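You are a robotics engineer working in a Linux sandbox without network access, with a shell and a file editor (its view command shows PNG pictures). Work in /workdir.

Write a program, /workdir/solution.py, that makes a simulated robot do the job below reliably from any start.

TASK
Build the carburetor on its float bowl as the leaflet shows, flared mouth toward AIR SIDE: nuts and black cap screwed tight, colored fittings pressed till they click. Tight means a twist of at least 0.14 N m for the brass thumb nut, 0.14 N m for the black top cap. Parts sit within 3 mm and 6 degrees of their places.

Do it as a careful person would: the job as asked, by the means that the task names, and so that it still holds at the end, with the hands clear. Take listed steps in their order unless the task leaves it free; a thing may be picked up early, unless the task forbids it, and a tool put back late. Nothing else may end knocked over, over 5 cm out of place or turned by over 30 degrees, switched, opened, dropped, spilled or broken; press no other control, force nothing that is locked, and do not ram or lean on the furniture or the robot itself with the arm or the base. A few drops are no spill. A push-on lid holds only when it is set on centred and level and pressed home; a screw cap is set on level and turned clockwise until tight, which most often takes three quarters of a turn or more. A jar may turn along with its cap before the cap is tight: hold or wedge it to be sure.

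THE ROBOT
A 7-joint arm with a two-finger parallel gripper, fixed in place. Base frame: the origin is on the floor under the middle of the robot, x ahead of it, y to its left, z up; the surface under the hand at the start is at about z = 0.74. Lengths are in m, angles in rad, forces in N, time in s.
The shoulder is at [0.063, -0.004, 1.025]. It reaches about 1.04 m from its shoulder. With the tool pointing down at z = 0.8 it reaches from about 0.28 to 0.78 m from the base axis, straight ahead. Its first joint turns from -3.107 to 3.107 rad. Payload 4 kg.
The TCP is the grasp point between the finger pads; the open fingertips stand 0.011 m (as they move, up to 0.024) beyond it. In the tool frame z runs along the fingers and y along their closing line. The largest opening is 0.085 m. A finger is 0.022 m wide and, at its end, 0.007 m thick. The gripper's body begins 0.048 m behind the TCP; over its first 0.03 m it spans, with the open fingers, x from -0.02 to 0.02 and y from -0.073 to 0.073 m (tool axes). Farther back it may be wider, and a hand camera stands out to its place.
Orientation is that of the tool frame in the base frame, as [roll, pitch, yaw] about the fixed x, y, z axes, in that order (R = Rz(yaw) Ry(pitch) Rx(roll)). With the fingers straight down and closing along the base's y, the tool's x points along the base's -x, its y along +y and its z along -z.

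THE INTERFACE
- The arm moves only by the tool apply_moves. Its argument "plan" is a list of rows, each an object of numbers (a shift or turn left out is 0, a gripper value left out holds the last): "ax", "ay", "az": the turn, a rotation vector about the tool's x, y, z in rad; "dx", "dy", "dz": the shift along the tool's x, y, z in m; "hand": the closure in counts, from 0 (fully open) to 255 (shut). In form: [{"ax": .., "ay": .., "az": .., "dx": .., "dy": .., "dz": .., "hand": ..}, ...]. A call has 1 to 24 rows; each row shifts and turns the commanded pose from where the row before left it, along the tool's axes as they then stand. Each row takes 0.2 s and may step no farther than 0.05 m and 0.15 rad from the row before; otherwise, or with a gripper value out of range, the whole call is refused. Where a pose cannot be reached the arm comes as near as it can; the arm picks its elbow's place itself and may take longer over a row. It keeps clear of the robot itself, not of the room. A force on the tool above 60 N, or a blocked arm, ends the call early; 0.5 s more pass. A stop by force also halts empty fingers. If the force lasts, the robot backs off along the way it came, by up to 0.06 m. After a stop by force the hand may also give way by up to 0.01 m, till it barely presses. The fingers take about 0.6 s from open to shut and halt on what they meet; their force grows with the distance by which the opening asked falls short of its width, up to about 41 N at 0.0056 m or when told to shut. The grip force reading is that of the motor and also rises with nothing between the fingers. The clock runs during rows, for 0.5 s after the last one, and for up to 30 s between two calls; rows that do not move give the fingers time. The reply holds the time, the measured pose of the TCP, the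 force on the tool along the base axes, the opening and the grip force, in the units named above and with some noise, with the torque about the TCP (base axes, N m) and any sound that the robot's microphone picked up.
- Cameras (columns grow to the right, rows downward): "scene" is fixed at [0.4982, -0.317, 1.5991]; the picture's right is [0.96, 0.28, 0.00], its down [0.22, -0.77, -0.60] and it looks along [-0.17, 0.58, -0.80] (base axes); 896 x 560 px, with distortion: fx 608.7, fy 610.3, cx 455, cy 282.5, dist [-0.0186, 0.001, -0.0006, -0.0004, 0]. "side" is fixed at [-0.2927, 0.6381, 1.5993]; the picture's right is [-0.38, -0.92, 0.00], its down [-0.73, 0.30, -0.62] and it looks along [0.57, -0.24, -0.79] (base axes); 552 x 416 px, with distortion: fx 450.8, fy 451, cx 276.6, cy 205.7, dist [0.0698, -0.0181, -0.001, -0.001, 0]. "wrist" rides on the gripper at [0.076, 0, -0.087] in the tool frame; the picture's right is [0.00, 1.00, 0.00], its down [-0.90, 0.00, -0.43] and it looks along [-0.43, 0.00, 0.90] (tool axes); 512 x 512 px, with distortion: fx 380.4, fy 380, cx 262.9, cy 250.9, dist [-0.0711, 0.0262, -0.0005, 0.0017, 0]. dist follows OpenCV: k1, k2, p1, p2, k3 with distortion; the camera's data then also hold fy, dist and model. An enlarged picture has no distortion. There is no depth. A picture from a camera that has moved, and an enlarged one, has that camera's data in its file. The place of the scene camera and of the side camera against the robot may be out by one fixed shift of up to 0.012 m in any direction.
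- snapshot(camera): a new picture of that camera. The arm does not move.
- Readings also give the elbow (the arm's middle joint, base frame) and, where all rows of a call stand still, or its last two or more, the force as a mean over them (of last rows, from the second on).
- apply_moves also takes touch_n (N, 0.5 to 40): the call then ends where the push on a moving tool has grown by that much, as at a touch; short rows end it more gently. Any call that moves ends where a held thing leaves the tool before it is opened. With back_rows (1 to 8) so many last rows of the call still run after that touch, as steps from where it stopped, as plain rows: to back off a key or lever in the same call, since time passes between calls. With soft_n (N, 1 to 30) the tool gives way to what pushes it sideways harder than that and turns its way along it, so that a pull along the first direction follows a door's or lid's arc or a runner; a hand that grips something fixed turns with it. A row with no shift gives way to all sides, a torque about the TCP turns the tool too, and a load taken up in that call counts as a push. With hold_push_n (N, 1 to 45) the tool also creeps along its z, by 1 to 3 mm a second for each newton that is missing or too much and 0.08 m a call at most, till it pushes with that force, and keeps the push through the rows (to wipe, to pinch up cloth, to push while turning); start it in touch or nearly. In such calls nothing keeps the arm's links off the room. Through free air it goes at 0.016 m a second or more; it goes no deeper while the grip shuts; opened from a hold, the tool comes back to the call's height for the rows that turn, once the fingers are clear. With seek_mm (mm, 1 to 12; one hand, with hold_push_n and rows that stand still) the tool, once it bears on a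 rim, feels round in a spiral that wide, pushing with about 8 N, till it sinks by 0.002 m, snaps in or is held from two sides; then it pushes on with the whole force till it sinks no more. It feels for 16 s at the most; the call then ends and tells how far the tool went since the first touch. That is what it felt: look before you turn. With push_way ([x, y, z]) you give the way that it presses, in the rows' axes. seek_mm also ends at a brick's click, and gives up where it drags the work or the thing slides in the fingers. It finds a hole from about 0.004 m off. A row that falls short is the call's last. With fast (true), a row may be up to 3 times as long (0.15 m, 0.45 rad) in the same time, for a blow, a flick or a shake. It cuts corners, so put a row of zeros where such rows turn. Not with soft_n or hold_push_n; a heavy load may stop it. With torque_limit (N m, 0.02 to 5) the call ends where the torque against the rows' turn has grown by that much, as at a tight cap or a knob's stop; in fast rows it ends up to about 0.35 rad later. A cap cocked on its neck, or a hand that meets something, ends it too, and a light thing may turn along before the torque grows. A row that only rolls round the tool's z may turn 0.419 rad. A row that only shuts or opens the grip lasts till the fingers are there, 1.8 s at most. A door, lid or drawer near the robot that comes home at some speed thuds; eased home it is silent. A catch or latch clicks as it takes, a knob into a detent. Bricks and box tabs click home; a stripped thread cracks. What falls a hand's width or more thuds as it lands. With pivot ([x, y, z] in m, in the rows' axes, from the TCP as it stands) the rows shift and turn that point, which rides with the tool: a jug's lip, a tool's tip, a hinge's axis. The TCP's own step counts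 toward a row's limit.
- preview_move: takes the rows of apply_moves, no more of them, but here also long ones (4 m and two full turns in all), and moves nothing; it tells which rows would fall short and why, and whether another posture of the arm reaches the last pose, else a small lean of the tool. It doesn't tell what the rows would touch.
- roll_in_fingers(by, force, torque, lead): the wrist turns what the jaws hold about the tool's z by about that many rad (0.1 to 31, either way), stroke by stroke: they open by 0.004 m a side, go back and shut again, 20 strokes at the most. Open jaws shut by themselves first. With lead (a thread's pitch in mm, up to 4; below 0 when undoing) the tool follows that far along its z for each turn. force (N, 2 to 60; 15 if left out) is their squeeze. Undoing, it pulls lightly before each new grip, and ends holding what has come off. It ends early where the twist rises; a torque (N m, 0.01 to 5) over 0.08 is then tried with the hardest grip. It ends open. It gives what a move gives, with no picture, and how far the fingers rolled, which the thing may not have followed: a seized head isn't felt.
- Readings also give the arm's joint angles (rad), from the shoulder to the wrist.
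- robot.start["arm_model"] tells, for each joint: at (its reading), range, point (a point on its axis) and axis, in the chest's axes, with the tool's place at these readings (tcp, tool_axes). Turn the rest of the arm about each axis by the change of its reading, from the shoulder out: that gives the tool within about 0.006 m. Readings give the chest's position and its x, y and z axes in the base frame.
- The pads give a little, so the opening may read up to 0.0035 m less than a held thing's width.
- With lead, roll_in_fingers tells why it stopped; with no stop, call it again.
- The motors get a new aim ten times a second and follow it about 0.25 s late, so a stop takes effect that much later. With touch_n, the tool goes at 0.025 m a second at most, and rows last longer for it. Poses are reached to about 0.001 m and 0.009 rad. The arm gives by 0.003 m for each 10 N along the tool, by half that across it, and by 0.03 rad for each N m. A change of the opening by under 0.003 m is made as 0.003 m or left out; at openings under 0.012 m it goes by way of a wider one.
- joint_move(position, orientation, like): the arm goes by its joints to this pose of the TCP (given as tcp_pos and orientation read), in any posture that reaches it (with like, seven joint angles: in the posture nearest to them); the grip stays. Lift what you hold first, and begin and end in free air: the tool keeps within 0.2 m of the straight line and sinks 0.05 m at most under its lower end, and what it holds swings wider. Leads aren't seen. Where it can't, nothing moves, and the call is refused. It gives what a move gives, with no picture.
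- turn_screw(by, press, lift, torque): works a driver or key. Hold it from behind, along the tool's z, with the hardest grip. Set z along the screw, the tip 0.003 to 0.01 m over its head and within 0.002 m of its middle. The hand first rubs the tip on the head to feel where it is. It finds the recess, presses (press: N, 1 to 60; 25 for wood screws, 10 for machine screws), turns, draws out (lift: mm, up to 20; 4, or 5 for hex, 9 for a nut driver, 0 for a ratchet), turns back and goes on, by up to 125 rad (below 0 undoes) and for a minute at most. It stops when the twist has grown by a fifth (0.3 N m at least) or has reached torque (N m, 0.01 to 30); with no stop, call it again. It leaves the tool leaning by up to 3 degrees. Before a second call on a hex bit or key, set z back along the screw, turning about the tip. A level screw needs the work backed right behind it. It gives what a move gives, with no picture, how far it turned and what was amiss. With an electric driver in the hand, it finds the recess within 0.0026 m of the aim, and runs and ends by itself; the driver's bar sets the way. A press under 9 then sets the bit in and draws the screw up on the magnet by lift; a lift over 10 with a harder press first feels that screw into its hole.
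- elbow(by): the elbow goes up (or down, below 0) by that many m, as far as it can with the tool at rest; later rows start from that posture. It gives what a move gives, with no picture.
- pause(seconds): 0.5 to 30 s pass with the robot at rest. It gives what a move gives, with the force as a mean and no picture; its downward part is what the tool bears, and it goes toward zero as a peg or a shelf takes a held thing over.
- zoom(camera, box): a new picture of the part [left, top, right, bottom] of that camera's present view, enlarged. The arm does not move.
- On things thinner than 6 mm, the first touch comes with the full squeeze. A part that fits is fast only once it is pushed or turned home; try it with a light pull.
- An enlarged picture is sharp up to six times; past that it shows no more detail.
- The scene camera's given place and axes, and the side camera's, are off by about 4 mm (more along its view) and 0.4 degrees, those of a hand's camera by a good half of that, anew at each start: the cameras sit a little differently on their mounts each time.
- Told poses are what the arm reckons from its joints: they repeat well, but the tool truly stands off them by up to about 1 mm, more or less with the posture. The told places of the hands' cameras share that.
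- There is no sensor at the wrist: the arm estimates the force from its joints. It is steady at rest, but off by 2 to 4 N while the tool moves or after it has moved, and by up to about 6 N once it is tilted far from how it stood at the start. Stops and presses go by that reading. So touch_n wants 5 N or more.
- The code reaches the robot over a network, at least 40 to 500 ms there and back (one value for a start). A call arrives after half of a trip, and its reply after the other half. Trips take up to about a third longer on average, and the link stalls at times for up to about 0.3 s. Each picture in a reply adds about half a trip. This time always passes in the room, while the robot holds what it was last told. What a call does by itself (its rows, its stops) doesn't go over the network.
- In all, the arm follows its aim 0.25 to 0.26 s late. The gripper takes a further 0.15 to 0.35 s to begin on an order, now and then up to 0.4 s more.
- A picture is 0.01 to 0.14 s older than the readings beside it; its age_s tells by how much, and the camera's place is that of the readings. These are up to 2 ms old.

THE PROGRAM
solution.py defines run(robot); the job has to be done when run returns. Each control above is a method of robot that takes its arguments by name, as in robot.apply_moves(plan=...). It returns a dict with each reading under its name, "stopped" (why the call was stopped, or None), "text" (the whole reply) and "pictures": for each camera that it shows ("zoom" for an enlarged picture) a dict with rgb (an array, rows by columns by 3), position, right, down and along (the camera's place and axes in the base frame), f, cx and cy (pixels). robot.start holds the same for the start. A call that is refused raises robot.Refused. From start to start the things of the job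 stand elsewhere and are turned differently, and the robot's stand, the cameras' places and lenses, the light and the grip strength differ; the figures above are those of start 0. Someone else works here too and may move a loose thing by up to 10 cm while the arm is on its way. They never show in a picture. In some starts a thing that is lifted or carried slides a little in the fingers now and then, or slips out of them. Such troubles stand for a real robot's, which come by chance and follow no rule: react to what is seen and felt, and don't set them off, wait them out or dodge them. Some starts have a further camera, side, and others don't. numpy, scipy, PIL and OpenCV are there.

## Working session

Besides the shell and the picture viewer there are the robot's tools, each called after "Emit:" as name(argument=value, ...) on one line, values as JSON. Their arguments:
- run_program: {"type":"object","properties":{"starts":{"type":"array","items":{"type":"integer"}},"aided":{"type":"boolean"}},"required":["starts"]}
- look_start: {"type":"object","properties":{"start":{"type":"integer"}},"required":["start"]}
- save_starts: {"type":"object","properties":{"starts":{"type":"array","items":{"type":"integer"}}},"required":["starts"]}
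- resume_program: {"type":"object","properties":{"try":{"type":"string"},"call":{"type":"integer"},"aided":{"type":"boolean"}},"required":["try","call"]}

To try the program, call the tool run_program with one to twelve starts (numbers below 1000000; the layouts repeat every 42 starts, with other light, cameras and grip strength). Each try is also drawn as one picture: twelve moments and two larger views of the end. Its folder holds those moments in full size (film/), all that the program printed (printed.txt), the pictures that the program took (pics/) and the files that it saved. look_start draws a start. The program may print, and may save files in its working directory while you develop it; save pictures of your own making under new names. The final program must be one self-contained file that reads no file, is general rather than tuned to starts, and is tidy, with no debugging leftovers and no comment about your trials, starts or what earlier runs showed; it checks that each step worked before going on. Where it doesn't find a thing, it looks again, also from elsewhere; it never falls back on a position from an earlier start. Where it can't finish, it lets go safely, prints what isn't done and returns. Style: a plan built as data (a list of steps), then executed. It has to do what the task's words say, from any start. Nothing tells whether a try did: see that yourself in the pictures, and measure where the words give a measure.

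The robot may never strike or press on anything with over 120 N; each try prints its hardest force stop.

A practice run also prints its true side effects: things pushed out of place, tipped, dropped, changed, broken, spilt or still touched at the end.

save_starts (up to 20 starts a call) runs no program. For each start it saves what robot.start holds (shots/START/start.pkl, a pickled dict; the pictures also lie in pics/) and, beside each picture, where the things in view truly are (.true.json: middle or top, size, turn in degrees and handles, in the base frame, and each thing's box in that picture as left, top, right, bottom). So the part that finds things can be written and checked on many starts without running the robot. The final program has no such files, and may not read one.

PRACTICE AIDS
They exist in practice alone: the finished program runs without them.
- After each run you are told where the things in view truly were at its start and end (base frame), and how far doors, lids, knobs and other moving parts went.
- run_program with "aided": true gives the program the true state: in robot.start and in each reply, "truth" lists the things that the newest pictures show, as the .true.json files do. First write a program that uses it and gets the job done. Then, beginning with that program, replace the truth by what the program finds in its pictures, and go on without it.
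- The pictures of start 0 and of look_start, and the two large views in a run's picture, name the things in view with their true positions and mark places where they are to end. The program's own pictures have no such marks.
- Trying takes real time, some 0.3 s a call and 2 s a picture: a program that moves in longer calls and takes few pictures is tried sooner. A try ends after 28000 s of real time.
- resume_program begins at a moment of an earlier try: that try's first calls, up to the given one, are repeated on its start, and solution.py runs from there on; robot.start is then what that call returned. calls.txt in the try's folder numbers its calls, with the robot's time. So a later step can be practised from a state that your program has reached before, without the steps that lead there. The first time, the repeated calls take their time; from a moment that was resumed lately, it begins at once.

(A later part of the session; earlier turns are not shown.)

```bash
cd /workdir; cat dev/src/50_scene.py dev/src/60_planner.py
```

```text
# ---------------------------------------------------------- what stands where

FARTHEST = 1.0


def grown(mask, pixels):
    size = 2 * max(int(round(pixels)), 1) + 1
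    return cv2.dilate(mask.astype(np.uint8), cv2.getStructuringElement(cv2.MORPH_ELLIPSE, (size, size))) > 0


def explained(view, things):
    """The pixels that show these things or the hand."""
    known = view.blind > 0
    for thing in things:
        shape, depth = thing.kind.shape, view.depth(thing.middle)
        if depth > 0.03 and (abs(view.pixels(thing.middle) - view.size / 2) < view.size / 2 + 2 * shape.reach * view.focal / depth).all():
            layer = view.draw(shape, thing.pose)
            known |= grown(layer > 0, 3 * MM * view.focal / depth) & np.any(
                [view.colours[colour] for colour in shape.colours if colour in view.colours], axis=0)
            if not any(colour in ("teak", "wood") for colour in shape.colours):
                known |= grown(layer > 0, 2 * MM * view.focal / depth)
    return known


class Outline:
    """Compares a kind's coloured outline with one spot of a picture."""

    def __init__(self, view, kind, point, play, others):
        self.shape = kind.shape
        radius = 1.15 * self.shape.reach + play
        count = int(np.clip(2 * radius / (0.8 * MM), 64, 160))
        self.view, self.pixel = view.patch(point, radius, count), 2 * radius / count
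        self.play = max(int(play / self.pixel), 1)
        self.free = ~explained(self.view, others)
        self.masks = {number + 1: self.view.colours[colour] & self.free
                      for number, colour in enumerate(self.shape.colours) if colour in self.view.colours}

    def match(self, T):
        """How well it matches at best near this pose (0 to 1), the share of it in sight, and the pixel of its middle."""
        def overlap(mask, stencil):
            inner = stencil[self.play:-self.play, self.play:-self.play]
            return cv2.matchTemplate(mask.astype(np.float32), inner.astype(np.float32), cv2.TM_CCORR)

        layer = self.view.draw(self.shape, T)
        inside = np.isin(layer, list(self.masks))
        rim = grown(inside, max(4 * MM, 0.15 * self.shape.reach) / self.pixel) & (layer == 0)
        hit = sum(overlap(mask, layer == number) for number, mask in self.masks.items())
        sight, whole = overlap(self.free, inside), inside.sum() + 1
        score = hit / (0.7 * sight + 0.3 * whole + overlap(np.any(list(self.masks.values()), axis=0), rim))
        row, column = np.unravel_index(score.argmax(), score.shape)
        return score[row, column], sight[row, column] / whole, self.view.pixels(put(T, self.shape.middle)) + (column, row) - self.play

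    def settle(self, T):
        """The score and the pose of the best match, with the thing shifted on its level."""
        score, _, pixel = self.match(T)
        middle = put(T, self.shape.middle)
        return score, shift(self.view.ground(pixel, middle[2]) - middle) @ T


def swung(T, shape, angle):
    """The pose turned about the upright through the shape's middle."""
    return about(put(T, shape.middle), Z, angle) @ T


class Scene:
    """The table, the things known on it, and points on whatever else stands there."""

    def __init__(self):
        self.table, self.things = 0.74, []
        self.top, self.clutter = np.zeros((0, 3)), np.zeros((0, 3))

    def the(self, kind):
        return next((thing for thing in self.things if thing.kind is kind), None)

    def others(self, thing):
        return [other for other in self.things if other is not thing]

    def hole(self, number):
        rack = self.the(RACK)
        return put(rack.pose, np.array([RACK_HOLES[number], 0, RACK_TOP]) * MM)

    def on_table(self, points, margin=0.0):
        planes = ConvexHull(self.top[:, :2]).equations
        return (points[..., :2] @ planes[:, :2].T + planes[:, 2]).max(-1) < -margin

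    def find_table(self, views):
        """Take the green cells of the table's level for its top; gives the top's tone in these views."""
        cells = grid(np.arange(-1.2, 1.2, 0.02), np.arange(-1.2, 1.2, 0.02), [self.table])
        green, tints = np.zeros(len(cells), bool), []
        for view in views:
            at = view.pixels(cells)
            tint = np.stack([view.sample(view.tint[..., k], at) for k in range(3)], 1)
            here = (tint[:, 0] < -0.05) & (tint[:, 1] < 0) & (tint[:, 2] > 3.8) & (view.sample(view.blind, at, 1) == 0)
            green |= here
            tints.append(tint[here])
        patches, count = ndimage.label(ndimage.binary_opening(green.reshape(120, 120)))
        if count == 0:
            raise Trouble("no table is in sight")
        top = cells[patches.ravel() == 1 + np.bincount(patches.ravel())[1:].argmax()]
        self.top = np.unique(np.vstack([self.top, top]), axis=0)
        return np.median(np.vstack(tints), axis=0)

    def seeds(self, view, kind, others):
        """Pixels amid blobs of the kind's colour that lie on the table, the likeliest first."""
        known = explained(view, others)
        mask = view.colours[kind.colour] & ~known
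        if kind is STAND:
            places = grid(*[np.arange(-FARTHEST, FARTHEST, 0.12)] * 2, [self.table + kind.shape.middle[2]])
            found = view.pixels(places[self.on_table(places, -0.05)])
            return found[view.sample(cv2.blur(mask.astype(np.float32), (15, 15)), found) > 0.5]
        pixel = view.depth(view.ground(view.size / 2, self.table)) / view.focal
        own = 1 + kind.shape.colours.index(kind.colour)
        sample = view.patch(view.ground(view.size / 2, self.table), kind.shape.reach * 1.5, 64)
        area = (sample.draw(kind.shape, shift(view.ground(view.size / 2, self.table)) @ kind.rests[0]) == own).mean()
        area *= (3 * kind.shape.reach / pixel) ** 2
        near, wide = (2 * int(n * kind.shape.reach / pixel) + 1 for n in (0.75, 1.5))
        amount = cv2.GaussianBlur(cv2.blur(mask.astype(np.float32), (near, near)), (0, 0), near / 6) * near ** 2
        ground = cv2.blur((view.colours["table"] | known & (view.blind == 0)).astype(np.float32), (wide + 8, wide + 8))
        peaks = (amount == cv2.dilate(amount, np.ones((near, near)))) & (amount > 0.08 * area) & (ground > 0.3)
        found = np.argwhere(peaks)[np.argsort(-np.minimum(amount[peaks] / area, 0.5) - ground[peaks]), ::-1]
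        places = view.ground(found, self.table + kind.shape.middle[2])
        return found[self.on_table(places, -0.01) & (norm(places[:, :2]) < FARTHEST)][:8]

    def poses_at(self, view, pixel, kind):
        """The rests that a thing can have with its middle at this pixel, and whether it is free to shift there."""
        poses = []
        for support in (0, CRADLE_TOP * MM) if kind is GASKET else (0,):
            for rest in kind.rests:
                middle = view.ground(pixel, self.table + support + put(rest, kind.shape.middle)[2])
                poses.append(shift((*middle[:2], self.table + support)) @ rest)
        for number in range(len(RACK_HOLES)) if kind.peg and self.the(RACK) else ():
            T = shift(self.hole(number) - kind.peg * MM * Z)
            head = put(T, kind.shape.middle * 1.4)
            if norm(view.ground(pixel, head[2]) - head) < 20 * MM:
                poses.append(T)
        return poses

    def match_at(self, view, pixel, kind, others):
        """The best pose for each way to rest at this pixel, as things with their scores."""
        shape, found = kind.shape, []
        for T in self.poses_at(view, pixel, kind):
            play = 4 * MM + (0 if kind.peg and T[2, 2] > 0.99 else 0.5 * shape.reach)
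            rounds = [np.arange(0, 180 if kind.sides == 2 else 360, 15), (-10, -5, 0, 5, 10), (-3, 0, 3)]
            for angles in [(0,)] if kind.sides == 0 and abs(T[2, 2]) > 0.99 else rounds:
                outline = Outline(view, kind, put(T, shape.middle), play, others)
                score, T = max((outline.settle(swung(T, shape, angle * DEG)) for angle in angles), key=lambda pair: pair[0])
                play = max(0.4 * play, 3 * MM)
            found.append(Thing(kind, T, score))
        return found

    def spot(self, kind, views, others):
        """Likely places of a thing of this kind, the best first."""
        found, tried = [], []
        seeds = [(view, pixel) for view in views for pixel in self.seeds(view, kind, others)]
        for view, pixel in sorted(seeds, key=lambda seed: norm(seed[1] - seed[0].size * (0.5, 0.4))):
            place = view.ground(pixel, self.table + kind.shape.middle[2])
            if sum(norm(place - earlier) < 0.6 * kind.shape.reach for earlier in tried) < 2:
                tried.append(place)
                found += [thing for thing in self.match_at(view, pixel, kind, others) if thing.score > 0.25]
        found = sorted(found, key=lambda thing: -thing.score)[:12]
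        for thing in found:
            thing.score = self.likeness(thing, views, others)
        return sorted(found, key=lambda thing: -thing.score)

    def likeness(self, thing, views, others):
        """How well the views that show its place agree with a thing (0 to 1)."""
        total, weights = 0, 0.1
        for view in views:
            if view.depth(thing.middle) > 0.05 and (abs(view.pixels(thing.middle) / view.size - 0.5) < 0.5).all():
                score, sight, _ = Outline(view, thing.kind, thing.middle, 3 * MM, others).match(thing.pose)
                total, weights = total + sight ** 2 * score, weights + sight ** 2
        return total / weights

    def find_stand(self, views, steady):
        """A leaflet stand whose edges show in the steady views and which covers no bare table, or None."""
        found = []
        for guess in self.spot(STAND, views, self.things)[:6:2]:
            for aside, angle in ((0, 0), (80, 0), (-80, 0), (0, 15), (0, -15)):
                T, met = fit(STAND.shape, guess.pose @ shift(aside * MM * X) @ turned(Z, angle * DEG), steady,
                             (30, 30, 0, 0, 0, 5), reaches=(30, 30, 20, 20, 10, 10, 5, 3, 2))
                bare = np.concatenate([view.colours["no paper"][(view.draw(STAND.shape, T) > 0) & (view.blind == 0)] for view in steady])
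                found.append(Thing(STAND, T, met - 10 * bare.sum() / (len(bare) + 1), False))
        return max((stand for stand in found if stand.score > 0.45), key=lambda stand: stand.score, default=None)

    def carve(self, views):
        """Keep as clutter the space over the table that no view shows to be free."""
        cell = 10 * MM
        low, high = self.top.min(0), self.top.max(0)
        axes = np.arange(low[0], high[0], cell), np.arange(low[1], high[1], cell), self.table + np.arange(cell / 2, 0.34, cell)
        points = grid(*axes)
        left = np.flatnonzero(np.repeat(self.on_table(points[::len(axes[2])], 0.02), len(axes[2])))
        for view, doubt in views:
            free = view.colours["table"] & (view.blind == 0)
            for thing in self.things:
                free |= grown(view.draw(thing.kind.shape, thing.pose), doubt * view.focal / max(view.depth(thing.middle), 0.2))
            free = cv2.morphologyEx(free.astype(np.uint8), cv2.MORPH_CLOSE, np.ones((2, 2))) & (view.blind == 0)
            room = view.sample(cv2.distanceTransform(free, cv2.DIST_L2, 3), view.pixels(points[left]))
            left = left[room * view.depth(points[left]) / view.focal < doubt]
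        solid = np.zeros([len(axis) for axis in axes], bool)
        solid.flat[left] = True
        solid = np.logical_and.accumulate(solid, axis=2)
        self.clutter = points[(solid & ~ndimage.binary_erosion(solid)).ravel()]


# ------------------------------------------------------- grasps and free ways

HOVER, SPARE = 65 * MM, 11 * MM
MARGINS = (5 * MM, 2.5 * MM, 0.8 * MM)
AROUND = np.array([turned(Z, k * 15 * DEG) for k in range(24)])


def raised(T, height):
    return shift(height * Z) @ T


def backed(T, distance):
    return T @ shift(-distance * Z)


def lowest(shape, T):
    return put(T, shape.corners)[:, 2].min()


class Space:
    """What the hand has to keep clear of."""

    def __init__(self, scene, without=None):
        self.table = scene.table
        skins = [put(thing.pose, thing.kind.shape.skin) for thing in scene.others(without)]
        self.points = np.vstack([scene.clutter, *skins]).astype(np.float32)

    def gap(self, T, hand, enough):
        """The least distance between the hand at this pose and the things, up to enough."""
        corners = put(T, hand.corners)
        low, high = (corners.min(0) - enough).astype(np.float32), (corners.max(0) + enough).astype(np.float32)
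        near = self.points[self.points[:, 2] > low[2]]
        for k in (0, 1):
            near = near[(near[:, k] > low[k]) & (near[:, k] < high[k])]
        near = put(inv(T), near)
        near = near[((near > hand.corners.min(0) - enough) & (near < hand.corners.max(0) + enough)).all(1)]
        for low, high, _ in hand.blocks if len(near) else ():
            enough = min(enough, norm(np.maximum(np.maximum(low - near, near - high), 0)).min())
        return enough

    def clear(self, poses, hand, margin):
        return all(lowest(hand, T) > self.table + 0.8 * MM and self.gap(T, hand, margin) >= margin for T in poses)


@dataclass
class Grasp:
    """The tool's pose in a part's frame. Grasps with the same key differ by a turn about a round part's axis only."""
    pose: np.ndarray
    width: float
    lean: float
    cost: float
    key: tuple


@cache
def grasps_of(kind):
    grasps = []
    for grip in kind.grips:
        first, last = grip.zone
        stretch = np.linspace(first, last, 41)
        lines = [level(k * 15 * DEG) for k in range(24)] if grip.across is None else [grip.across, -grip.across]
        for lean, height, past in product(range(-180, 180, 15), np.arange(first - 5, last + 6, 1.5), (-2.5, -1.2, 0, 2.5, 4, 6)):
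            sin, cos = np.sin(lean * DEG), np.cos(lean * DEG)
            if past and abs(sin) < 0.6:
                continue
            behind_tip, aside = (stretch - height) * cos + past, (stretch - height) * sin
            covered = (behind_tip > 1.2) & (behind_tip < 36) & (abs(aside) < 10)
            bite = covered.mean() * (last - first)
            if bite < 0.5 * grip.bite or bite > grip.bite + 12:
                continue
            cost = 1.5 * max(1 - bite / grip.bite, 0) + 0.03 * max(bite - grip.bite, 0) + 0.3 * (grip is not kind.grips[0])
            cost += 0.5 * max(1 - behind_tip[covered].mean() / 4, 0)
            if abs(sin) > 0.6:
                cost += 0.02 * abs(stretch[covered].mean() - np.clip(kind.shape.middle[2] / MM, first, last))
            for number, line in enumerate(lines):
                along = sin * np.cross(line, Z) - cos * Z
                point = height * MM * Z + (past * MM - fingertip(grip.width * MM)) * along
                key = (grip.width, lean, height, past, number if kind.sides == 1 else 0)
                grasps.append(Grasp(pose(np.c_[np.cross(line, along), line, along], point), grip.width * MM, abs(lean), cost, key))
    length = 2 * kind.shape.middle[2]
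    for along, line, past in product(AROUND[:, :3, 0], (Z, -Z), (0, 2, 4, 6)) if kind.sides == 0 else ():
        point = length / 2 * Z + (past * MM - fingertip(length)) * along
        grasps.append(Grasp(pose(np.c_[np.cross(line, along), line, along], point), length, 90, 1.4 - 0.15 * past, ("ends", past, line[2])))
    return grasps


def squared(thing):
    """The same thing in the frame that suits planning: the upper end up if both are alike, y level if it is round."""
    T, kind = thing.pose, thing.kind
    if kind.reversible and T[2, 2] < -0.3:
        T = reversed_pose(kind, T)
    if kind.sides == 0 and abs(T[2, 2]) < 0.9:
        side = unit(np.cross(Z, T[:3, 2]))
        T = pose(np.c_[np.cross(side, T[:3, 2]), side, T[:3, 2]], T[:3, 3])
    return T


def reversed_pose(kind, T):
    return T @ shift(2 * kind.shape.middle[2] * Z) @ turned(X, np.pi)


@dataclass
class Place:
    """Poses that would all do for a part; the rest is as in Step, but in m."""
    poses: np.ndarray
    entry: float = 0
    stop: float = 0
    drop: float = 0
    lean: float = 180
    screwed: bool = False
    onto: Thing = None


class Planner:
    def __init__(self, arm, scene):
        self.arm, self.scene = arm, scene

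    def seat(self, step):
        onto = self.scene.the(step.onto)
        poses = onto.pose @ shift(np.array(step.seat) * MM) @ AROUND[::24 // (step.kind.sides or 24)]
        return Place(poses, step.entry * MM, step.stop * MM, step.drop * MM, step.lean, step.way == "screw", onto)

    def free_spots(self, thing, reach):
        """Roomy spots on the table at about this reach, the best first."""
        spots = self.scene.top[self.scene.on_table(self.scene.top, 0.06)]
        off = abs(norm((spots - self.arm.shoulder)[:, :2]) - reach)
        spots, off = spots[off < 0.13], off[off < 0.13]
        room = cKDTree(Space(self.scene, thing).points[:, :2]).query(spots[:, :2])[0]
        order = np.argsort(0.3 * off + 0.03 * norm(spots - thing.middle) - np.minimum(room, 0.11))
        chosen = []
        for spot, free in zip(spots[order], room[order]):
            if free > thing.kind.shape.reach + 0.015 and all(norm(spot - other) > 0.08 for other in chosen):
                chosen.append(np.r_[spot[:2], self.scene.table])
        return chosen[:4]

    def leads_on(self, thing, T, places):
        """Whether a part at this pose could be taken on to one of the places with room to spare."""
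        present, thing.pose = thing.pose, T
        onward = self.grasp(thing, places, MARGINS[:1])
        thing.pose = present
        return onward is not None

    def upright_places(self, thing, seat):
        """Places to stand a part up from which it can go to its seat, the best first."""
        kind, rack, places = thing.kind, self.scene.the(RACK), []
        for number in (1, 2, 3) if 0 < kind.peg < 20 else (0,) if kind.peg else ():
            hole = self.scene.hole(number)
            if all(norm((other.middle - hole)[:2]) > 15 * MM for other in self.scene.things if other is not rack):
                places.append(Place(shift(hole - kind.peg * MM * Z) @ AROUND, kind.peg * MM, drop=0.5 * kind.peg * MM, onto=rack))
        for spot in self.free_spots(thing, 0.52) if UPRIGHT in kind.tilts else ():
            facing = shift(spot) @ turned(Z, self.arm.outward(spot)) @ AROUND @ kind.rests[0]
            places += [Place(facing, drop=MM)] if kind.sides == 0 else [Place(T[None]) for T in facing[::6]]
        return (place for place in places if self.leads_on(thing, place.poses[0], [seat]))

    def lying_places(self, thing, seat):
        """Places to lay a part down from which it can go to its seat or be stood up."""
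        rests = [rest for rest in thing.kind.rests if abs(rest[2, 2]) < 0.5]
        for rest, spot, aside in product(rests, self.free_spots(thing, 0.6), (0, -45, 45, -90, 90)):
            T = shift(spot) @ turned(Z, self.arm.outward(spot) + np.pi + aside * DEG - heading_of(rest[:3, 2])) @ rest
            if self.leads_on(thing, T, chain([seat], self.upright_places(thing, seat))):
                yield Place(T @ AROUND if thing.kind.sides == 0 else T[None], drop=MM)

    def next_move(self, thing, step, aside=False):
        """The grasp and the place for a part's next move toward its seat; with aside, to a free spot only."""
        seat = self.seat(step)
        for margins in (MARGINS[:2], MARGINS[2:]):
            for places in ([] if aside else [seat], islice(self.upright_places(thing, seat), 4), islice(self.lying_places(thing, seat), 4)):
                if move := self.grasp(thing, places, margins):
                    return move
        return None

    def arc(self, T, width, space, margin, rise=0.0):
        """The longest free turn of the hand about its own axis here: its first pose and its angle."""
        middle = T @ turned(Z, self.arm.solve(T)[0][0, 6])
        angles = np.arange(-150, 151, 10) * DEG
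        hand = releasing_shape(width)
        poses = [middle @ turned(Z, angle) for angle in angles]
        free = [reached and space.clear([P], hand, margin) and self.arm.reaches(raised(P, rise))[0]
                for P, reached in zip(poses, self.arm.reaches(poses))]
        runs = [run for run, in ndimage.find_objects(ndimage.label(free)[0])]
        if not runs:
            return T, 0
        run = max(runs, key=lambda run: run.stop - run.start)
        return poses[run.start], angles[run.stop - 1] - angles[run.start]

    def delivery(self, place, hold, width, space, margin):
        """The part's pose at a place for this hold (the tool in the part's frame), and how far over it the hand stays clear."""
        tools = place.poses @ hold
        over = np.array([raised(T, place.entry + 15 * MM) for T in tools])
        cost = self.arm.solve(tools)[1] + self.arm.solve(over)[1] + np.where(tools[:, 2, 2] < -0.3, 0, np.inf)
        hand = releasing_shape(width)
        if place.screwed and np.isfinite(cost.min()):
            first, angle = self.arc(tools[cost.argmin()], width, space, margin, place.entry + 15 * MM)
            return (first @ inv(hold), 0) if angle > 35 * DEG else None
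        for k in np.argsort(cost)[:np.isfinite(cost).sum()]:
            if space.clear([raised(tools[k], place.drop), over[k], backed(over[k], 30 * MM)], hand, margin):
                height = place.drop
                while height > 0 and space.clear([raised(tools[k], max(height - MM, 0))], hand, min(margin, 1.5 * MM)):
                    height = max(height - MM, 0)
                return place.poses[k], height
        return None

    def fingertips_on(self, part):
        """The tool's pose at which the shut fingers stand on top of a part, with most room round them."""
        space, top = Space(self.scene, part), put(part.pose, part.kind.shape.top * Z)
        tools = np.array([pose(pointing(heading), top + fingertip(0) * Z) @ shift(aside * MM * Y)
                          for heading, aside in product(np.arange(0, 360, 15) * DEG, (0, -3, 3))])
        room = np.array([space.gap(raised(T, -2 * MM), hand_shape(0), 4 * MM) for T in tools])
        cost = self.arm.solve(tools)[1] + 0.1 * between(tools[:, :3, 0], self.arm.tool[:3, 0]) + (0.4 * norm(tools[:, :2, 3] - top[:2]) - room) / MM
        return tools[cost.argmin()]

    def way_out(self, thing, T):
        """The tool's poses that take a gripped part off its rest."""
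        racked = thing.kind.peg and thing.pose[2, 2] > 0.9
        up = raised(T, (thing.kind.peg * bool(racked) + 10) * MM)
        return [up, backed(up, 35 * MM)]

    def grasp(self, thing, places, margins=MARGINS):
        """The best grasp with which a part can be taken and brought to one of the places, and that place; or None."""
        frames = [squared(thing)]
        if thing.kind.reversible and abs(frames[0][2, 2]) < 0.3:
            frames.append(squared(Thing(thing.kind, reversed_pose(thing.kind, frames[0]))))
        options = [(frame, grasp) for frame in frames for grasp in grasps_of(thing.kind)]
        tools = np.array([frame @ grasp.pose for frame, grasp in options])
        kept = np.flatnonzero((tools[:, 2, 2] < -0.4) & (abs(tools[:, 2, 1]) < 0.52))
        tools, lean = tools[kept], np.arccos(-tools[kept, 2, 2].clip(-1, 1))
        cost = np.array([options[k][1].cost for k in kept]) + 0.5 * lean ** 2 + 0.3 * (lean > 0.1) + 2.5 * abs(tools[:, 2, 1])
        cost += self.arm.solve(tools)[1]
        cost[~self.arm.reaches(tools @ shift(-HOVER * Z))] = np.inf
        for width in {grasp.width for _, grasp in options}:
            tips = np.vstack([hand_shape(width).corners, hand_shape(width + SPARE).corners])
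            low = (tools[:, 2, :3] @ tips.T).min(1) + tools[:, 2, 3] < self.scene.table + 0.8 * MM
            cost[low & np.array([options[k][1].width == width for k in kept])] = np.inf
        around, without = Space(self.scene), Space(self.scene, thing)

        @cache
        def takes(k, margin):
            width = options[kept[k]][1].width
            out, hand = self.way_out(thing, tools[k]), hand_shape(width + SPARE)
            return (without.clear([backed(tools[k], back * HOVER) for back in (0, 0.25, 0.6, 1)] + out, hand, margin)
                    and self.arm.reaches(out).all() and around.clear([tools[k]], hand, 0.8 * MM))

        order = np.argsort(cost)[:np.isfinite(cost).sum()]
        for place in places if any(takes(k, margins[-1]) for k in order) else ():
            for margin in margins:
                delivered = {}
                for k in order:
                    frame, grasp = options[kept[k]]
                    if grasp.lean > place.lean or delivered.get(grasp.key) is False or not takes(k, margin):
                        continue
                    delivered[grasp.key] = self.delivery(place, grasp.pose, grasp.width, without, min(margin, 2 * MM)) is not None
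                    if delivered[grasp.key]:
                        thing.pose = frame
                        return grasp, place
        return None

    def route(self, goal, hand, held):
        """Poses to go by, joint by joint, so as to come to the goal without touching anything."""
        arm, space = self.arm, Space(self.scene, held)
        ends = [space.gap(T, hand, 0.03) for T in (arm.aim, goal)]

        def lifted(T, height, radius):
            T = raised(T, max(self.scene.table + height - lowest(hand, T), 0))
            inward = -level(arm.outward(T[:3, 3]))
            T = shift(inward * max(norm((T[:3, 3] - arm.shoulder)[:2]) - radius, 0)) @ T
            return next((P for P in (shift(inward * k * 0.02) @ T for k in range(20)) if arm.reaches(P)[0]), T)

        def passes(way, margin):
            joints, costs = arm.solve([arm.aim] + way)
            if not np.isfinite(costs[1:]).all():
                return False
            for a, b in zip(joints, joints[1:]):
                for t in np.linspace(0, 1, 3 + int(abs(b - a) @ (40, 40, 0, 30, 15, 15, 7)))[1:]:
                    T = arm.forward(a + (b - a) * t)
                    near = [0.6 * gap + 0.15 * norm((T - end)[:3, 3]) for gap, end in zip(ends, (arm.aim, goal))]
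                    if not space.clear([T], hand, min(margin, *near)):
                        return False
            return True

        short = norm((goal - arm.aim)[:2, 3]) < 0.1 or min(lowest(hand, arm.aim), lowest(hand, goal)) > self.scene.table + 0.09
        ways = [[goal]] if short else []
        for height, radius in ((0.1, 1), (0.16, 1), (0.16, 0.45), (0.22, 1), (0.22, 0.45), (0.36, 1), (0.36, 0.45)):
            way = [lifted(arm.aim, height, radius), lifted(goal, height, radius), goal]
            ways.append([T for T, same in zip(way, (arm.aim, goal, None)) if same is None or norm((T - same)[:3, 3]) > 5 * MM])
        for margin, way in product((0.02, 0.008, 0.002), ways):
            if passes(way, margin):
                return way
        raise Trouble("no free way for the hand")
```

```bash
cd /workdir; cat dev/src/70_finder.py
```

```text
# ------------------------------------------------------------ finding things

SURVEY = [(0, 0), (-25, 0), (-50, 0), (-40, 1), (-15, 1), (15, 1), (40, 1), (50, 0), (25, 0)]
SEARCH_ORDER = [GASKET, BODY, CAP, FLOAT, BOOT, CHOKE, INLET, NUT, VENT, NEEDLE, SPRING, SLIDE]


def ball(point, radius):
    return point + radius * np.vstack([np.eye(3), -np.eye(3)])


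class Lost(Trouble):
    """A part is not where it was."""


class Finder:
    """Moves the hand about and keeps the scene up to date."""

    def __init__(self, robot):
        self.robot, self.arm, self.scene = robot, Arm(robot), Scene()
        self.camera, self.planner = Camera(self.arm), Planner(self.arm, self.scene)
        self.held, self.hold, self.grip, self.heading = None, None, 0.0, 0.0

    # ---- moving

    def hand(self):
        """The hand's shape, with what it holds."""
        hand = Shape()
        hand.blocks = list(hand_shape(round(max(self.arm.width, self.arm.opening), 3)).blocks)
        if self.held:
            corners = put(inv(self.hold), self.held.kind.shape.corners) / MM
            hand.block(None, corners.min(0), corners.max(0))
        return hand

    def moved(self, stopped):
        """Check a move through free air."""
        if self.held:
            self.held.pose = self.arm.tool @ inv(self.hold)
            if self.arm.width < self.grip - 5 * MM:
                part, self.held = self.held, None
                raise Lost(f"the {part.kind.name} slipped out of the fingers")
        if stopped:
            raise Trouble(f"the arm was stopped: {stopped}")

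    def travel(self, goal):
        for T in self.planner.route(goal, self.hand(), self.held):
            self.moved(self.arm.go(T))

    # ---- looking

    def screens(self, thing):
        return [(other.kind.shape, other.pose) for other in self.scene.others(thing)
                if norm(other.middle - thing.middle) < 0.1 + other.kind.shape.reach]

    def views_of(self, points, count, distance):
        """Enlarged pictures of the points, from sides that differ."""
        middle, space, hand = points.mean(0), Space(self.scene), self.hand()
        choices = list(product(np.arange(-150, 151, 30) * DEG, (-0.2, 0, 0.2, 0.445, 0.7, 0.95), (0, 0.05, 0.12)))
        tools = np.array([self.camera.gaze(middle, self.arm.outward(middle) + turn, lean, distance + more) for turn, lean, more in choices])
        rays = (tools @ self.camera.mount)[:, :3, 2]
        cost = self.arm.solve(tools)[1] + 4 * np.array(choices)[:, 2] + 0.5 * abs(between(rays, -Z) - 0.45)
        round_about = space.points - middle
        round_about = round_about[(norm(round_about) > norm(points - middle).max() + 3 * MM) & (norm(round_about) < distance)]
        cost += [3 * (norm(np.cross(round_about[round_about @ ray < 0], ray)) < 12 * MM).any() for ray in rays]
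        views, fresh = [], 1 - 0.1 * between(tools[:, :3, 0], self.arm.tool[:3, 0])
        while len(views) < count and np.isfinite(cost.min()):
            k = (cost - fresh).argmin()
            cost[k] = np.inf
            if not space.clear([tools[k]], hand, 0.015):
                continue
            self.travel(tools[k])
            views.append(self.camera.look(points))
            apart = between(rays, rays[k]) + 0.3 * between(tools[:, :3, 0], tools[k, :3, 0])
            fresh = apart if len(views) == 1 else np.minimum(fresh, apart)
        return views

    def sweep(self, aside=0.0):
        """Pictures of the whole table from high above."""
        views = []
        for turn, far in SURVEY:
            heading = self.heading + (turn + aside) * DEG
            T = self.camera.gaze(level(heading) * (0.55 + 0.25 * far) + self.scene.table * Z, heading, 0.445 + 0.3 * far, 0.5 + 0.05 * far)
            if self.scene.things:
                self.travel(T)
            else:
                self.moved(self.arm.go(T))
            views.append(self.camera.look())
        self.camera.tone = self.scene.find_table(views)
        for view in views:
            view.tone = self.camera.tone
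        return views

    def fixed_views(self):
        views = [View(self.robot.snapshot(camera=name)["pictures"][name]) for name in self.robot.start["pictures"] if name != "wrist"]
        for view in views:
            view.tone = self.scene.find_table([view])
        return views

    def measure(self, thing, views, slack=4, reaches=(4, 3, 2, 1.5, 1, 0.7, 0.5)):
        """Fit a thing at rest to the views; gives the share of its edges that were met."""
        upright = thing.kind.sides == 0 and abs(thing.pose[2, 2]) > 0.9
        tilt = 3 * bool(upright and thing.kind.peg)
        thing.pose, met = fit(thing.kind.shape, thing.pose, views, (slack, slack, 0.4, tilt, tilt, 0 if upright else 2.5 * slack),
                              screens=self.screens(thing), reaches=reaches)
        return met

    def add(self, kind, views):
        found = self.scene.spot(kind, views, self.scene.things)
        if not found:
            return None
        self.scene.things.append(found[0])
        self.measure(found[0], views, reaches=(4, 3, 2, 1.5))
        if kind is GASKET and found[0].pose[2, 3] > self.scene.table + 7 * MM and not self.scene.the(CRADLE):
            self.scene.things.append(Thing(CRADLE, raised(found[0].pose, -CRADLE_TOP * MM), loose=False))
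        return found[0]

    def calibrate(self, bowl):
        """Measure the bowl, the table's height and the camera's error together; then see which side has the label."""
        views = self.views_of(bowl.corners, 7, 0.25)
        bowl.pose, met = fit(BOWL.shape, bowl.pose, views, (5, 5, 3, 0, 0, 3), mount=self.camera.error,
                             reaches=(6, 5, 4, 3, 2, 1.5, 1, 1, 0.7, 0.5, 0.5))
        if met < 0.6:
            raise Trouble("the float bowl could not be measured")
        self.scene.table = bowl.pose[2, 3]
        shades = []
        for T in (bowl.pose, bowl.pose @ turned(Z, np.pi)):
            label, wood = (put(T, grid(xs, [-45], np.arange(7, 16, 2)) * MM) for xs in (np.arange(-28, 29), np.r_[-70:-40, 40:70]))
            facing = [view for view in views if unit(view.pose[:3, 3] - label.mean(0)) @ T[:3, 1] < -0.08]
            shade = [np.median(view.sample(view.tint[..., 2], view.pixels(label))) - np.median(view.sample(view.tint[..., 2], view.pixels(wood))) for view in facing]
            shades.append(np.median(shade) if shade else -0.3)
        if shades[1] < shades[0]:
            bowl.pose = bowl.pose @ turned(Z, np.pi)
        self.note("shades", shades)

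    def note(self, *words):
        pass

    def survey(self):
        scene = self.scene
        for name, picture in self.robot.start["pictures"].items():
            if name != "wrist":
                scene.find_table([View(picture)])
        self.heading = heading_of(scene.top[norm(scene.top[:, :2]) < 0.9].mean(0))
        self.arm.slide(raised(self.arm.aim, 0.05))
        views = self.sweep()
        fixed = self.fixed_views()
        bowl = self.add(BOWL, views)
        if not bowl:
            raise Trouble("the float bowl was not found")
        bowl.loose = False
        scene.carve([(view, 6 * MM) for view in views] + [(view, 20 * MM) for view in fixed])
        self.calibrate(bowl)
        for view in views:
            view.pose = view.told @ twist(self.camera.error)
        for _ in range(2):
            scene.things += filter(None, [scene.find_stand(views + fixed, views)])
        rack = self.add(RACK, views)
        if rack:
            rack.loose = False
            if rack.pose[:3, 0] @ bowl.pose[:3, 0] < 0:
                rack.pose = rack.pose @ turned(Z, np.pi)
        for kind in SEARCH_ORDER:
            for _ in range(sum(step.kind is kind for step in PLAN)):
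                self.add(kind, views)
        scene.carve([(view, 6 * MM) for view in views] + [(view, 20 * MM) for view in fixed])

    def examine(self, thing):
        """Look at a loose part closely and mend its pose; tells whether it is there."""
        kind, others = thing.kind, self.scene.others(thing)
        views = self.views_of(ball(thing.middle, kind.shape.reach + 8 * MM), 2, 0.18 + kind.shape.reach)
        if not views:
            return False
        poses = [thing.pose] + [guess.pose for guess in self.scene.match_at(views[0], views[0].pixels(thing.middle), kind, others)]
        poses += [swung(T, kind.shape, np.pi) for T in poses if kind.sides == 1 or kind.sides == 0 and abs(T[2, 2]) < 0.9]
        first, scores = thing.pose, []
        for T in poses:
            thing.pose = T
            met = self.measure(thing, views)
            scores.append((met * self.scene.likeness(thing, views, others), met, thing.pose))
        thing.score, _, thing.pose = max(scores, key=lambda entry: entry[0])
        self.note("examine", kind.name, [(round(float(s), 2), round(float(m), 2), round(T[2, 2], 1)) for s, m, T in scores])
        if thing.score < 0.3:
            thing.pose = first
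        return thing.score >= 0.3

    def search(self, kind, views, tried):
        """Examine the likeliest places of a part in these views, but for those already tried."""
        scene, chances = self.scene, 2
        for thing in scene.spot(kind, views, scene.things):
            if chances and thing.score > 0.15 and all(norm(thing.middle - place) > 0.015 for place in tried):
                chances -= 1
                tried.append(thing.middle)
                scene.things.append(thing)
                if self.examine(thing):
                    scene.clutter = scene.clutter[norm((scene.clutter - thing.middle)[:, :2]) > kind.shape.reach + 0.02]
                    return thing
                scene.things.remove(thing)
        return None

    def find(self, kind):
        """A loose part of this kind, measured from close by; or None."""
        known = max((thing for thing in self.scene.things if thing.kind is kind and thing.loose), key=lambda thing: thing.score, default=None)
        if known:
            if self.examine(known):
                return known
            self.scene.things.remove(known)
            below = np.r_[known.middle[:2], self.scene.table]
            if thing := self.search(kind, self.views_of(ball(below, 0.15), 2, 0.33), []):
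                return thing
        tried = []
        for aside in (0, 12, -12):
            if thing := self.search(kind, self.sweep(aside), tried):
                return thing
        return None

    def confirm(self, thing):
        """Measure a part once more from where the hand is; gives the share of its edges that were met."""
        view, before = self.camera.look(thing.corners), thing.pose
        met = self.measure(thing, [view], 1.5, (2, 1.5, 1, 0.7, 0.5))
        self.note("confirm", round(float(met), 2), (thing.middle - put(before, thing.kind.shape.middle)) / MM)
        if met < 0.4:
            thing.pose = before
            raise Lost(f"the {thing.kind.name} is no longer at its place")
        return met
```

```bash
cd /workdir; cat dev/src/80_builder.py; cat dev/mk.py; cat dev/br.sh; ls dev dev/exp
```

```text
# ------------------------------------------------------------------ the work

TOUCH, HARDEST_PRESS, TIGHT = 6, 50, 0.14
FEELING_ROUND = np.vstack([np.zeros((2, 3)), 1.2 * MM * circle(Z, 5), 2.4 * MM * circle(Z, 8)])


class Builder(Finder):
    """Carries out the steps of the plan."""

    def __init__(self, robot):
        super().__init__(robot)
        self.gripped, self.plainness = None, 1.0

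    def measure_hold(self, view):
        """Measure how the held part sits in the fingers, in which it may have slid down or swung."""
        part, across = self.held, view.tool[:3, 1]
        down = unit(across[2] * across - Z)
        axes, pads = np.c_[np.cross(across, down), across, down], put(view.tool, (fingertip(self.grip) - 5 * MM) * Z)
        expected = view.tool @ inv(self.gripped)
        part.pose, met = fit(part.kind.shape, expected, [view], (0.6, 0.5, 2, 0.5, 1.2, 0.5), axes)
        needed = max(met + 0.15, 0.8 * self.plainness)
        for slid, angle in product((0, 3, 7, 12), (0, -8, 8, -20, 20)) if met < 0.8 * self.plainness else ():
            guess = shift(slid * MM * down) @ about(pads, across, angle * DEG) @ expected
            T, share = fit(part.kind.shape, guess, [view], (1.5, 0.5, 3, 1, 6, 1), axes)
            if share - 0.004 * abs(angle) > needed:
                part.pose, met, needed = T, share, share
        self.hold = inv(part.pose) @ view.tool
        change = untwist(inv(expected) @ part.pose)
        self.note("hold", round(float(met), 2), untwist(inv(view.tool) @ part.pose @ self.gripped) / np.repeat((MM, DEG), 3))
        if norm(change[:3]) > 2 * MM or norm(change[3:]) > 3 * DEG:
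            self.gripped = self.hold

    def pick(self, thing, grasp):
        arm = self.arm
        arm.jaws(grasp.width + SPARE)
        self.travel(backed(thing.pose @ grasp.pose, HOVER))
        self.confirm(thing)
        self.moved(arm.slide(backed(thing.pose @ grasp.pose, 0.6 * HOVER)))
        for _ in range(2):
            if not arm.slide(thing.pose @ grasp.pose, 3 * MM, touch_n=TOUCH):
                break
        self.plainness = self.confirm(thing)
        off = put(inv(arm.tool), thing.middle) - put(inv(grasp.pose), thing.kind.shape.middle)
        self.note("off", off / MM)
        if norm(off) > 4 * MM:
            raise Lost(f"the fingers did not get round the {thing.kind.name}")
        arm.jaws(grasp.width - thing.kind.squeeze * MM)
        if abs(arm.width - grasp.width) > 5 * MM:
            arm.jaws(grasp.width + SPARE)
            raise Lost(f"the fingers missed the {thing.kind.name}")
        self.held, self.grip = thing, arm.width
        self.hold = self.gripped = shift(grasp.pose[:3, :3] @ (off * (-1, 0, -1))) @ grasp.pose
        for T in self.planner.way_out(thing, arm.aim):
            self.moved(arm.slide(T, 6 * MM))
        self.measure_hold(self.camera.look(thing.corners))

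    def line_up(self, place):
        """Bring the held part just over its place; gives its pose there, and how far over that it is to be let go."""
        part, space = self.held, Space(self.scene, self.held)
        ways = (self.planner.delivery(place, self.hold, self.grip, space, margin) for margin in (2 * MM, 0.8 * MM, 0))
        seat, height = next(filter(None, ways), (None, None))
        if seat is None:
            raise Trouble(f"there is no room to put the {part.kind.name} in its place")
        self.travel(raised(seat @ self.hold, place.entry + 15 * MM))
        for gap in (4 * MM, 2 * MM):
            view = self.camera.look(np.vstack([part.corners, ball(seat[:3, 3] + place.entry * Z, 30 * MM)]))
            self.measure_hold(view)
            if place.onto:
                before = place.onto.pose
                met = self.measure(place.onto, [view], 0.6, (1.5, 1, 0.7, 0.5))
                seat = place.onto.pose @ inv(before) @ seat
                self.note("onto", round(float(met), 2), (seat - before @ inv(place.onto.pose) @ seat)[:3, 3] / MM)
            self.moved(self.arm.slide(raised(seat @ self.hold, place.entry + gap), 5 * MM))
        return seat, height

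    def over(self, seat):
        """How far the held part is over its seat."""
        return (self.arm.tool @ inv(self.hold) - seat)[2, 3]

    def lower(self, place):
        """Bring the held part down into its place, feeling round for it if it catches; gives its pose there."""
        arm = self.arm
        seat, height = self.line_up(place)
        for aside in FEELING_ROUND:
            self.moved(arm.slide(shift(aside) @ raised(seat @ self.hold, self.over(seat))) if aside.any() else None)
            for push in (TOUCH, 2 * TOUCH):
                arm.slide(shift(aside) @ raised(seat @ self.hold, height or -2 * MM), 1.5 * MM, touch_n=push)
                self.moved(None)
                self.note("over", self.over(seat) / MM)
                if self.over(seat) < max(height, place.stop) + 2.5 * MM:
                    return seat
            self.moved(arm.slide(raised(arm.aim, 4 * MM)))
            self.measure_hold(self.camera.look(self.held.corners))
            self.moved(arm.slide(raised(seat @ self.hold, self.over(seat))))
        raise Trouble(f"the {self.held.kind.name} does not go into its place")

    def let_go(self, T):
        arm, part = self.arm, self.held
        arm.jaws(self.grip + 8 * MM)
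        part.pose, part.score, self.held = T, 1, None
        self.moved(arm.slide(backed(arm.aim, 45 * MM), 8 * MM))

    def set_aside(self):
        """Put the held part down on a free spot of the table, at rest if it can be, else as it hangs in the fingers."""
        arm, part, shape = self.arm, self.held, self.held.kind.shape
        self.moved(arm.slide(raised(arm.aim, 0.07)))
        spots, space = self.planner.free_spots(part, 0.55), Space(self.scene, part)
        places = [Place(shift(spot) @ AROUND @ rest, drop=MM) for rest, spot in product(part.kind.rests, spots)]
        for spot in spots:
            T = pose(pointing(arm.outward(spot))) @ inv(self.hold)
            low = min(lowest(shape, T), lowest(hand_shape(self.grip + 7 * MM), T @ self.hold) - MM)
            places.append(Place((shift(spot - np.r_[put(T, shape.middle)[:2], low]) @ T)[None], drop=MM))
        for place in places:
            if self.planner.delivery(place, self.hold, self.grip, space, MM):
                return self.let_go(self.lower(place))

    def press(self, part):
        """Push a fitting home with the tips of the shut fingers, harder and harder till it clicks."""
        arm = self.arm
        arm.jaws(0)
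        T = self.planner.fingertips_on(part)
        self.travel(raised(T, 15 * MM))
        idle = arm.force[2]
        arm.slide(raised(T, -3 * MM), 1.5 * MM, touch_n=TOUCH)
        for _ in range(16):
            push, off = arm.force[2] - idle, (arm.tool - T)[:3, 3]
            self.note("pressed", off / MM, arm.force, arm.sounds)
            if self.clicked() or push > HARDEST_PRESS or norm(off[:2]) > 3 * MM or off[2] < -4 * MM:
                break
            if arm.follow([shift((*-off[:2], -3.5 * MM)) @ arm.aim]):
                break
        self.moved(arm.follow(straight(arm.aim, T, 8 * MM) + straight(T, raised(T, 45 * MM), 15 * MM)))
        return self.clicked() or push > HARDEST_PRESS

    def clicked(self):
        return any(word in str(self.arm.sounds) for word in ("snap", "click"))

    def height_of(self, part, seat, guess):
        """How far a part on its thread is over its seat."""
        aim, view = self.arm.aim, self.camera.look(put(raised(seat, guess), part.kind.shape.corners))
        fits = [fit(part.kind.shape, raised(seat, guess + off * MM), [view], (0.7, 0.7, 3, 0.3, 0.3, 0), screens=self.screens(part))
                for off in (0, 3, -3)]
        T, met = max(fits, key=lambda pair: pair[1])
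        self.arm.aim = aim
        self.note("height", met, (T - seat)[:3, 3] / MM)
        return (T - seat)[2, 3]

    def twists(self):
        """Turn on by small steps; gives the torques against that, the greatest first."""
        felt = []
        for _ in range(6):
            self.arm.follow([self.arm.aim @ turned(Z, 0.7 * DEG)])
            felt.append(self.arm.torque[2])
        self.note("felt", np.array(felt) * 100)
        return sorted(felt, reverse=True)

    def screw(self, seat, pitch):
        """Turn the held part home, stroke by stroke, till the twist is felt twice; tells whether it was."""
        arm, part, hold = self.arm, self.held, self.hold
        angle = self.planner.arc(seat @ hold, self.grip, Space(self.scene, part), 2 * MM)[1] - 5 * DEG
        travel = pitch * angle / (2 * np.pi)
        first = height = self.over(seat)
        idle, felt = None, []
        for stroke in range(int(2 * first / travel) + 16):
            start = raised(seat, max(height - travel - 1.5 * MM * (height > first - MM), -MM))
            turns = np.linspace(0, angle, 2 + int(angle / (0.3 if stroke else 0.14)))
            stopped = arm.follow([start @ turned(Z, -turn) @ hold for turn in turns], torque_limit=0.4)
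            height -= travel
            if idle is not None:
                felt.append(np.mean(self.twists()[:3]) - idle)
                self.note("twist", felt[-1])
                if sum(torque > TIGHT + 0.01 for torque in felt) == 2 or len(felt) == 12:
                    break
            arm.jaws(self.grip + 7 * MM)
            if stopped or stroke % 3 == 0 or height < MM:
                height = self.height_of(part, seat, height)
            if idle is None and height < 0.7 * MM + travel:
                idle = np.mean(self.twists())
            hold = pose(pointing(heading_of(hold[:3, 0])), hold[2, 3] * Z)
            arm.roll_back(raised(seat, height) @ hold)
            arm.jaws(self.grip - part.kind.squeeze * MM if len(felt) < 7 else 0)
        return max(felt, default=0) > TIGHT

    def seated(self, part, seat):
        """Look whether a part sits in its place; if it is near by instead, mend its pose."""
        kind, views = part.kind, [self.camera.look(part.corners)]
        for more in (2 * (kind is BODY), 2):
            views += self.views_of(part.corners, more, 0.18 + kind.shape.reach) if more else []
            play = 0.7 if len(views) == 1 else 2
            fits = [fit(kind.shape, raised(seat, height * MM), views, (play, play, 3, 2 * play, 2 * play, 3 * bool(kind.sides)),
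                        screens=self.screens(part)) + (height,) for height in (0, 4, 8, 14, 20)]
            T, met, _ = max(fits, key=lambda entry: entry[1] - 0.005 * entry[2])
            off = untwist(inv(seat @ shift(kind.shape.top * Z)) @ T @ shift(kind.shape.top * Z))
            self.note("check", round(float(met), 2), off / np.repeat((MM, DEG), 3))
            if met > 0.5 and norm(off[:3]) < 2.5 * MM and norm(off[3:]) < (5 if kind is not FLOAT else 15) * DEG:
                part.pose = T if kind is BODY else seat
                return True
        part.pose = T
        return False

    def mount(self, step, place):
        """Put the held part in its place and fasten it; tells whether it then sits there."""
        part, fast = self.held, True
        self.arm.sounds.clear()
        seat = self.lower(place)
        if step.way == "screw":
            fast = self.screw(seat, step.pitch * MM)
        self.let_go(seat)
        if step.way == "press":
            fast = self.clicked() or self.press(part) or self.press(part)
        part.loose = not self.seated(part, seat)
        if not fast and not part.loose:
            print(f"Not sure that this is fast: {step.name}")
        return not part.loose

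    def do(self, step):
        """Bring a part to its seat, by way of other places if it has to be taken anew; after trouble, begin again."""
        part, troubles = None, 0
        for _ in range(12):
            try:
                part = part or self.find(step.kind)
                if not part:
                    break
                move = self.planner.next_move(part, step)
                if not move:
                    raise Trouble(f"there is no room to take the {step.kind.name}")
                grasp, place = move
                self.note("grasp", grasp.key)
                self.pick(part, grasp)
                if not place.onto or place.onto.kind is not step.onto:
                    self.let_go(self.lower(place))
                elif self.mount(step, place):
                    return
                else:
                    raise Trouble(f"the {step.kind.name} does not sit in its place")
            except Trouble as trouble:
                print(f"{step.name}: {trouble}")
                self.note("trouble", trouble)
                part, troubles = None, troubles + 1
                if troubles == 5:
                    break
                self.free_hand()
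        raise Trouble(f"the {step.kind.name} could not be {'mounted' if troubles == 5 or part else 'found'}")

    def free_hand(self):
        """Put down what the hand holds, and draw it back."""
        with suppress(Trouble):
            if self.held:
                self.set_aside()
        self.arm.slide(backed(self.arm.aim, 45 * MM), 10 * MM)

    def stand_clear(self):
        self.free_hand()
        with suppress(Trouble):
            self.travel(pose(pointing(self.heading), 0.42 * level(self.heading) + (self.scene.table + 0.33) * Z))


def run(robot):
    builder, left = Builder(robot), list(PLAN)
    try:
        builder.survey()
        while left:
            builder.do(left[0])
            print(f"Done: {left.pop(0).name}")
    except (Trouble, robot.Refused) as trouble:
        print(f"Stopped: {trouble}. Not done: {'; '.join(step.name for step in left)}.")
    builder.stand_clear()
"mk.py [-r RUN STEP] [-l LAST] [-x extra.py]"
import sys,glob,base64,pickle,zlib
a=sys.argv[1:]; src=''.join(open(f).read() for f in sorted(glob.glob('/workdir/dev/src/*.py')))
state,first,last='',0,99
if '-r' in a:
    i=a.index('-r'); run=glob.glob('/workdir/runs/%s*'%a[i+1])[0]; first=int(a[i+2]) if a[i+2].isdigit() else 0; raw=open(run+('/step%02d.state'%first if a[i+2].isdigit() else '/%s.state'%a[i+2]),'rb').read(); state=base64.b64encode(raw).decode()
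    print(run,'call',pickle.loads(zlib.decompress(raw))['n'])
if '-l' in a: last=int(a[a.index('-l')+1])
extra=open(a[a.index('-x')+1]).read() if '-x' in a else ''
open('/workdir/solution.py','w').write(src+'\n'+extra+open('/workdir/dev/dbg.py').read()+'SKIP = [%s]\n'%(a[a.index('-s')+1] if '-s' in a else '')+'FIRST, LAST, STATE = %d, %d, %r\n'%(first,last,state))
#!/bin/bash
# brief log
awk '/^# (grasp|over|check|trouble|truth|twist|variant)|^==|^Traceback|Error|^cpu/{print}' $1/log.txt | cut -c1-${2:-110} | awk '/^# (over|twist)/{printf "%s ", $3; next} {print}'
dev:
a.png
b.png
base0.py
bowlfit.pkl
br.sh
c1.py
colours.pkl
d1.py
d2.py
d3.py
d4.py
d5.py
dbg.py
dims.py
exp
g1.py
g2.py
g3.py
g4.py
h1.py
kin0.py
lib.py
mk.py
mont.py
o1.txt
o2.txt
ortho.py
ov.py
rl.py
s1.py
sheet.py
sheet0.png
sheet1.png
sheet2.png
slips.py
src
sub.py
t1.py
t2.py
t3.py
t4.py
tri.py
truth.py
tw.py
v1.py
vis0.py

dev/exp:
data1.py
grip1.py
model1.py
model2.py
mv1.py
nut1.py
nut2.py
nut3.py
nut4.py
nut5.py
rel1.py
step1.py
step2.py
```

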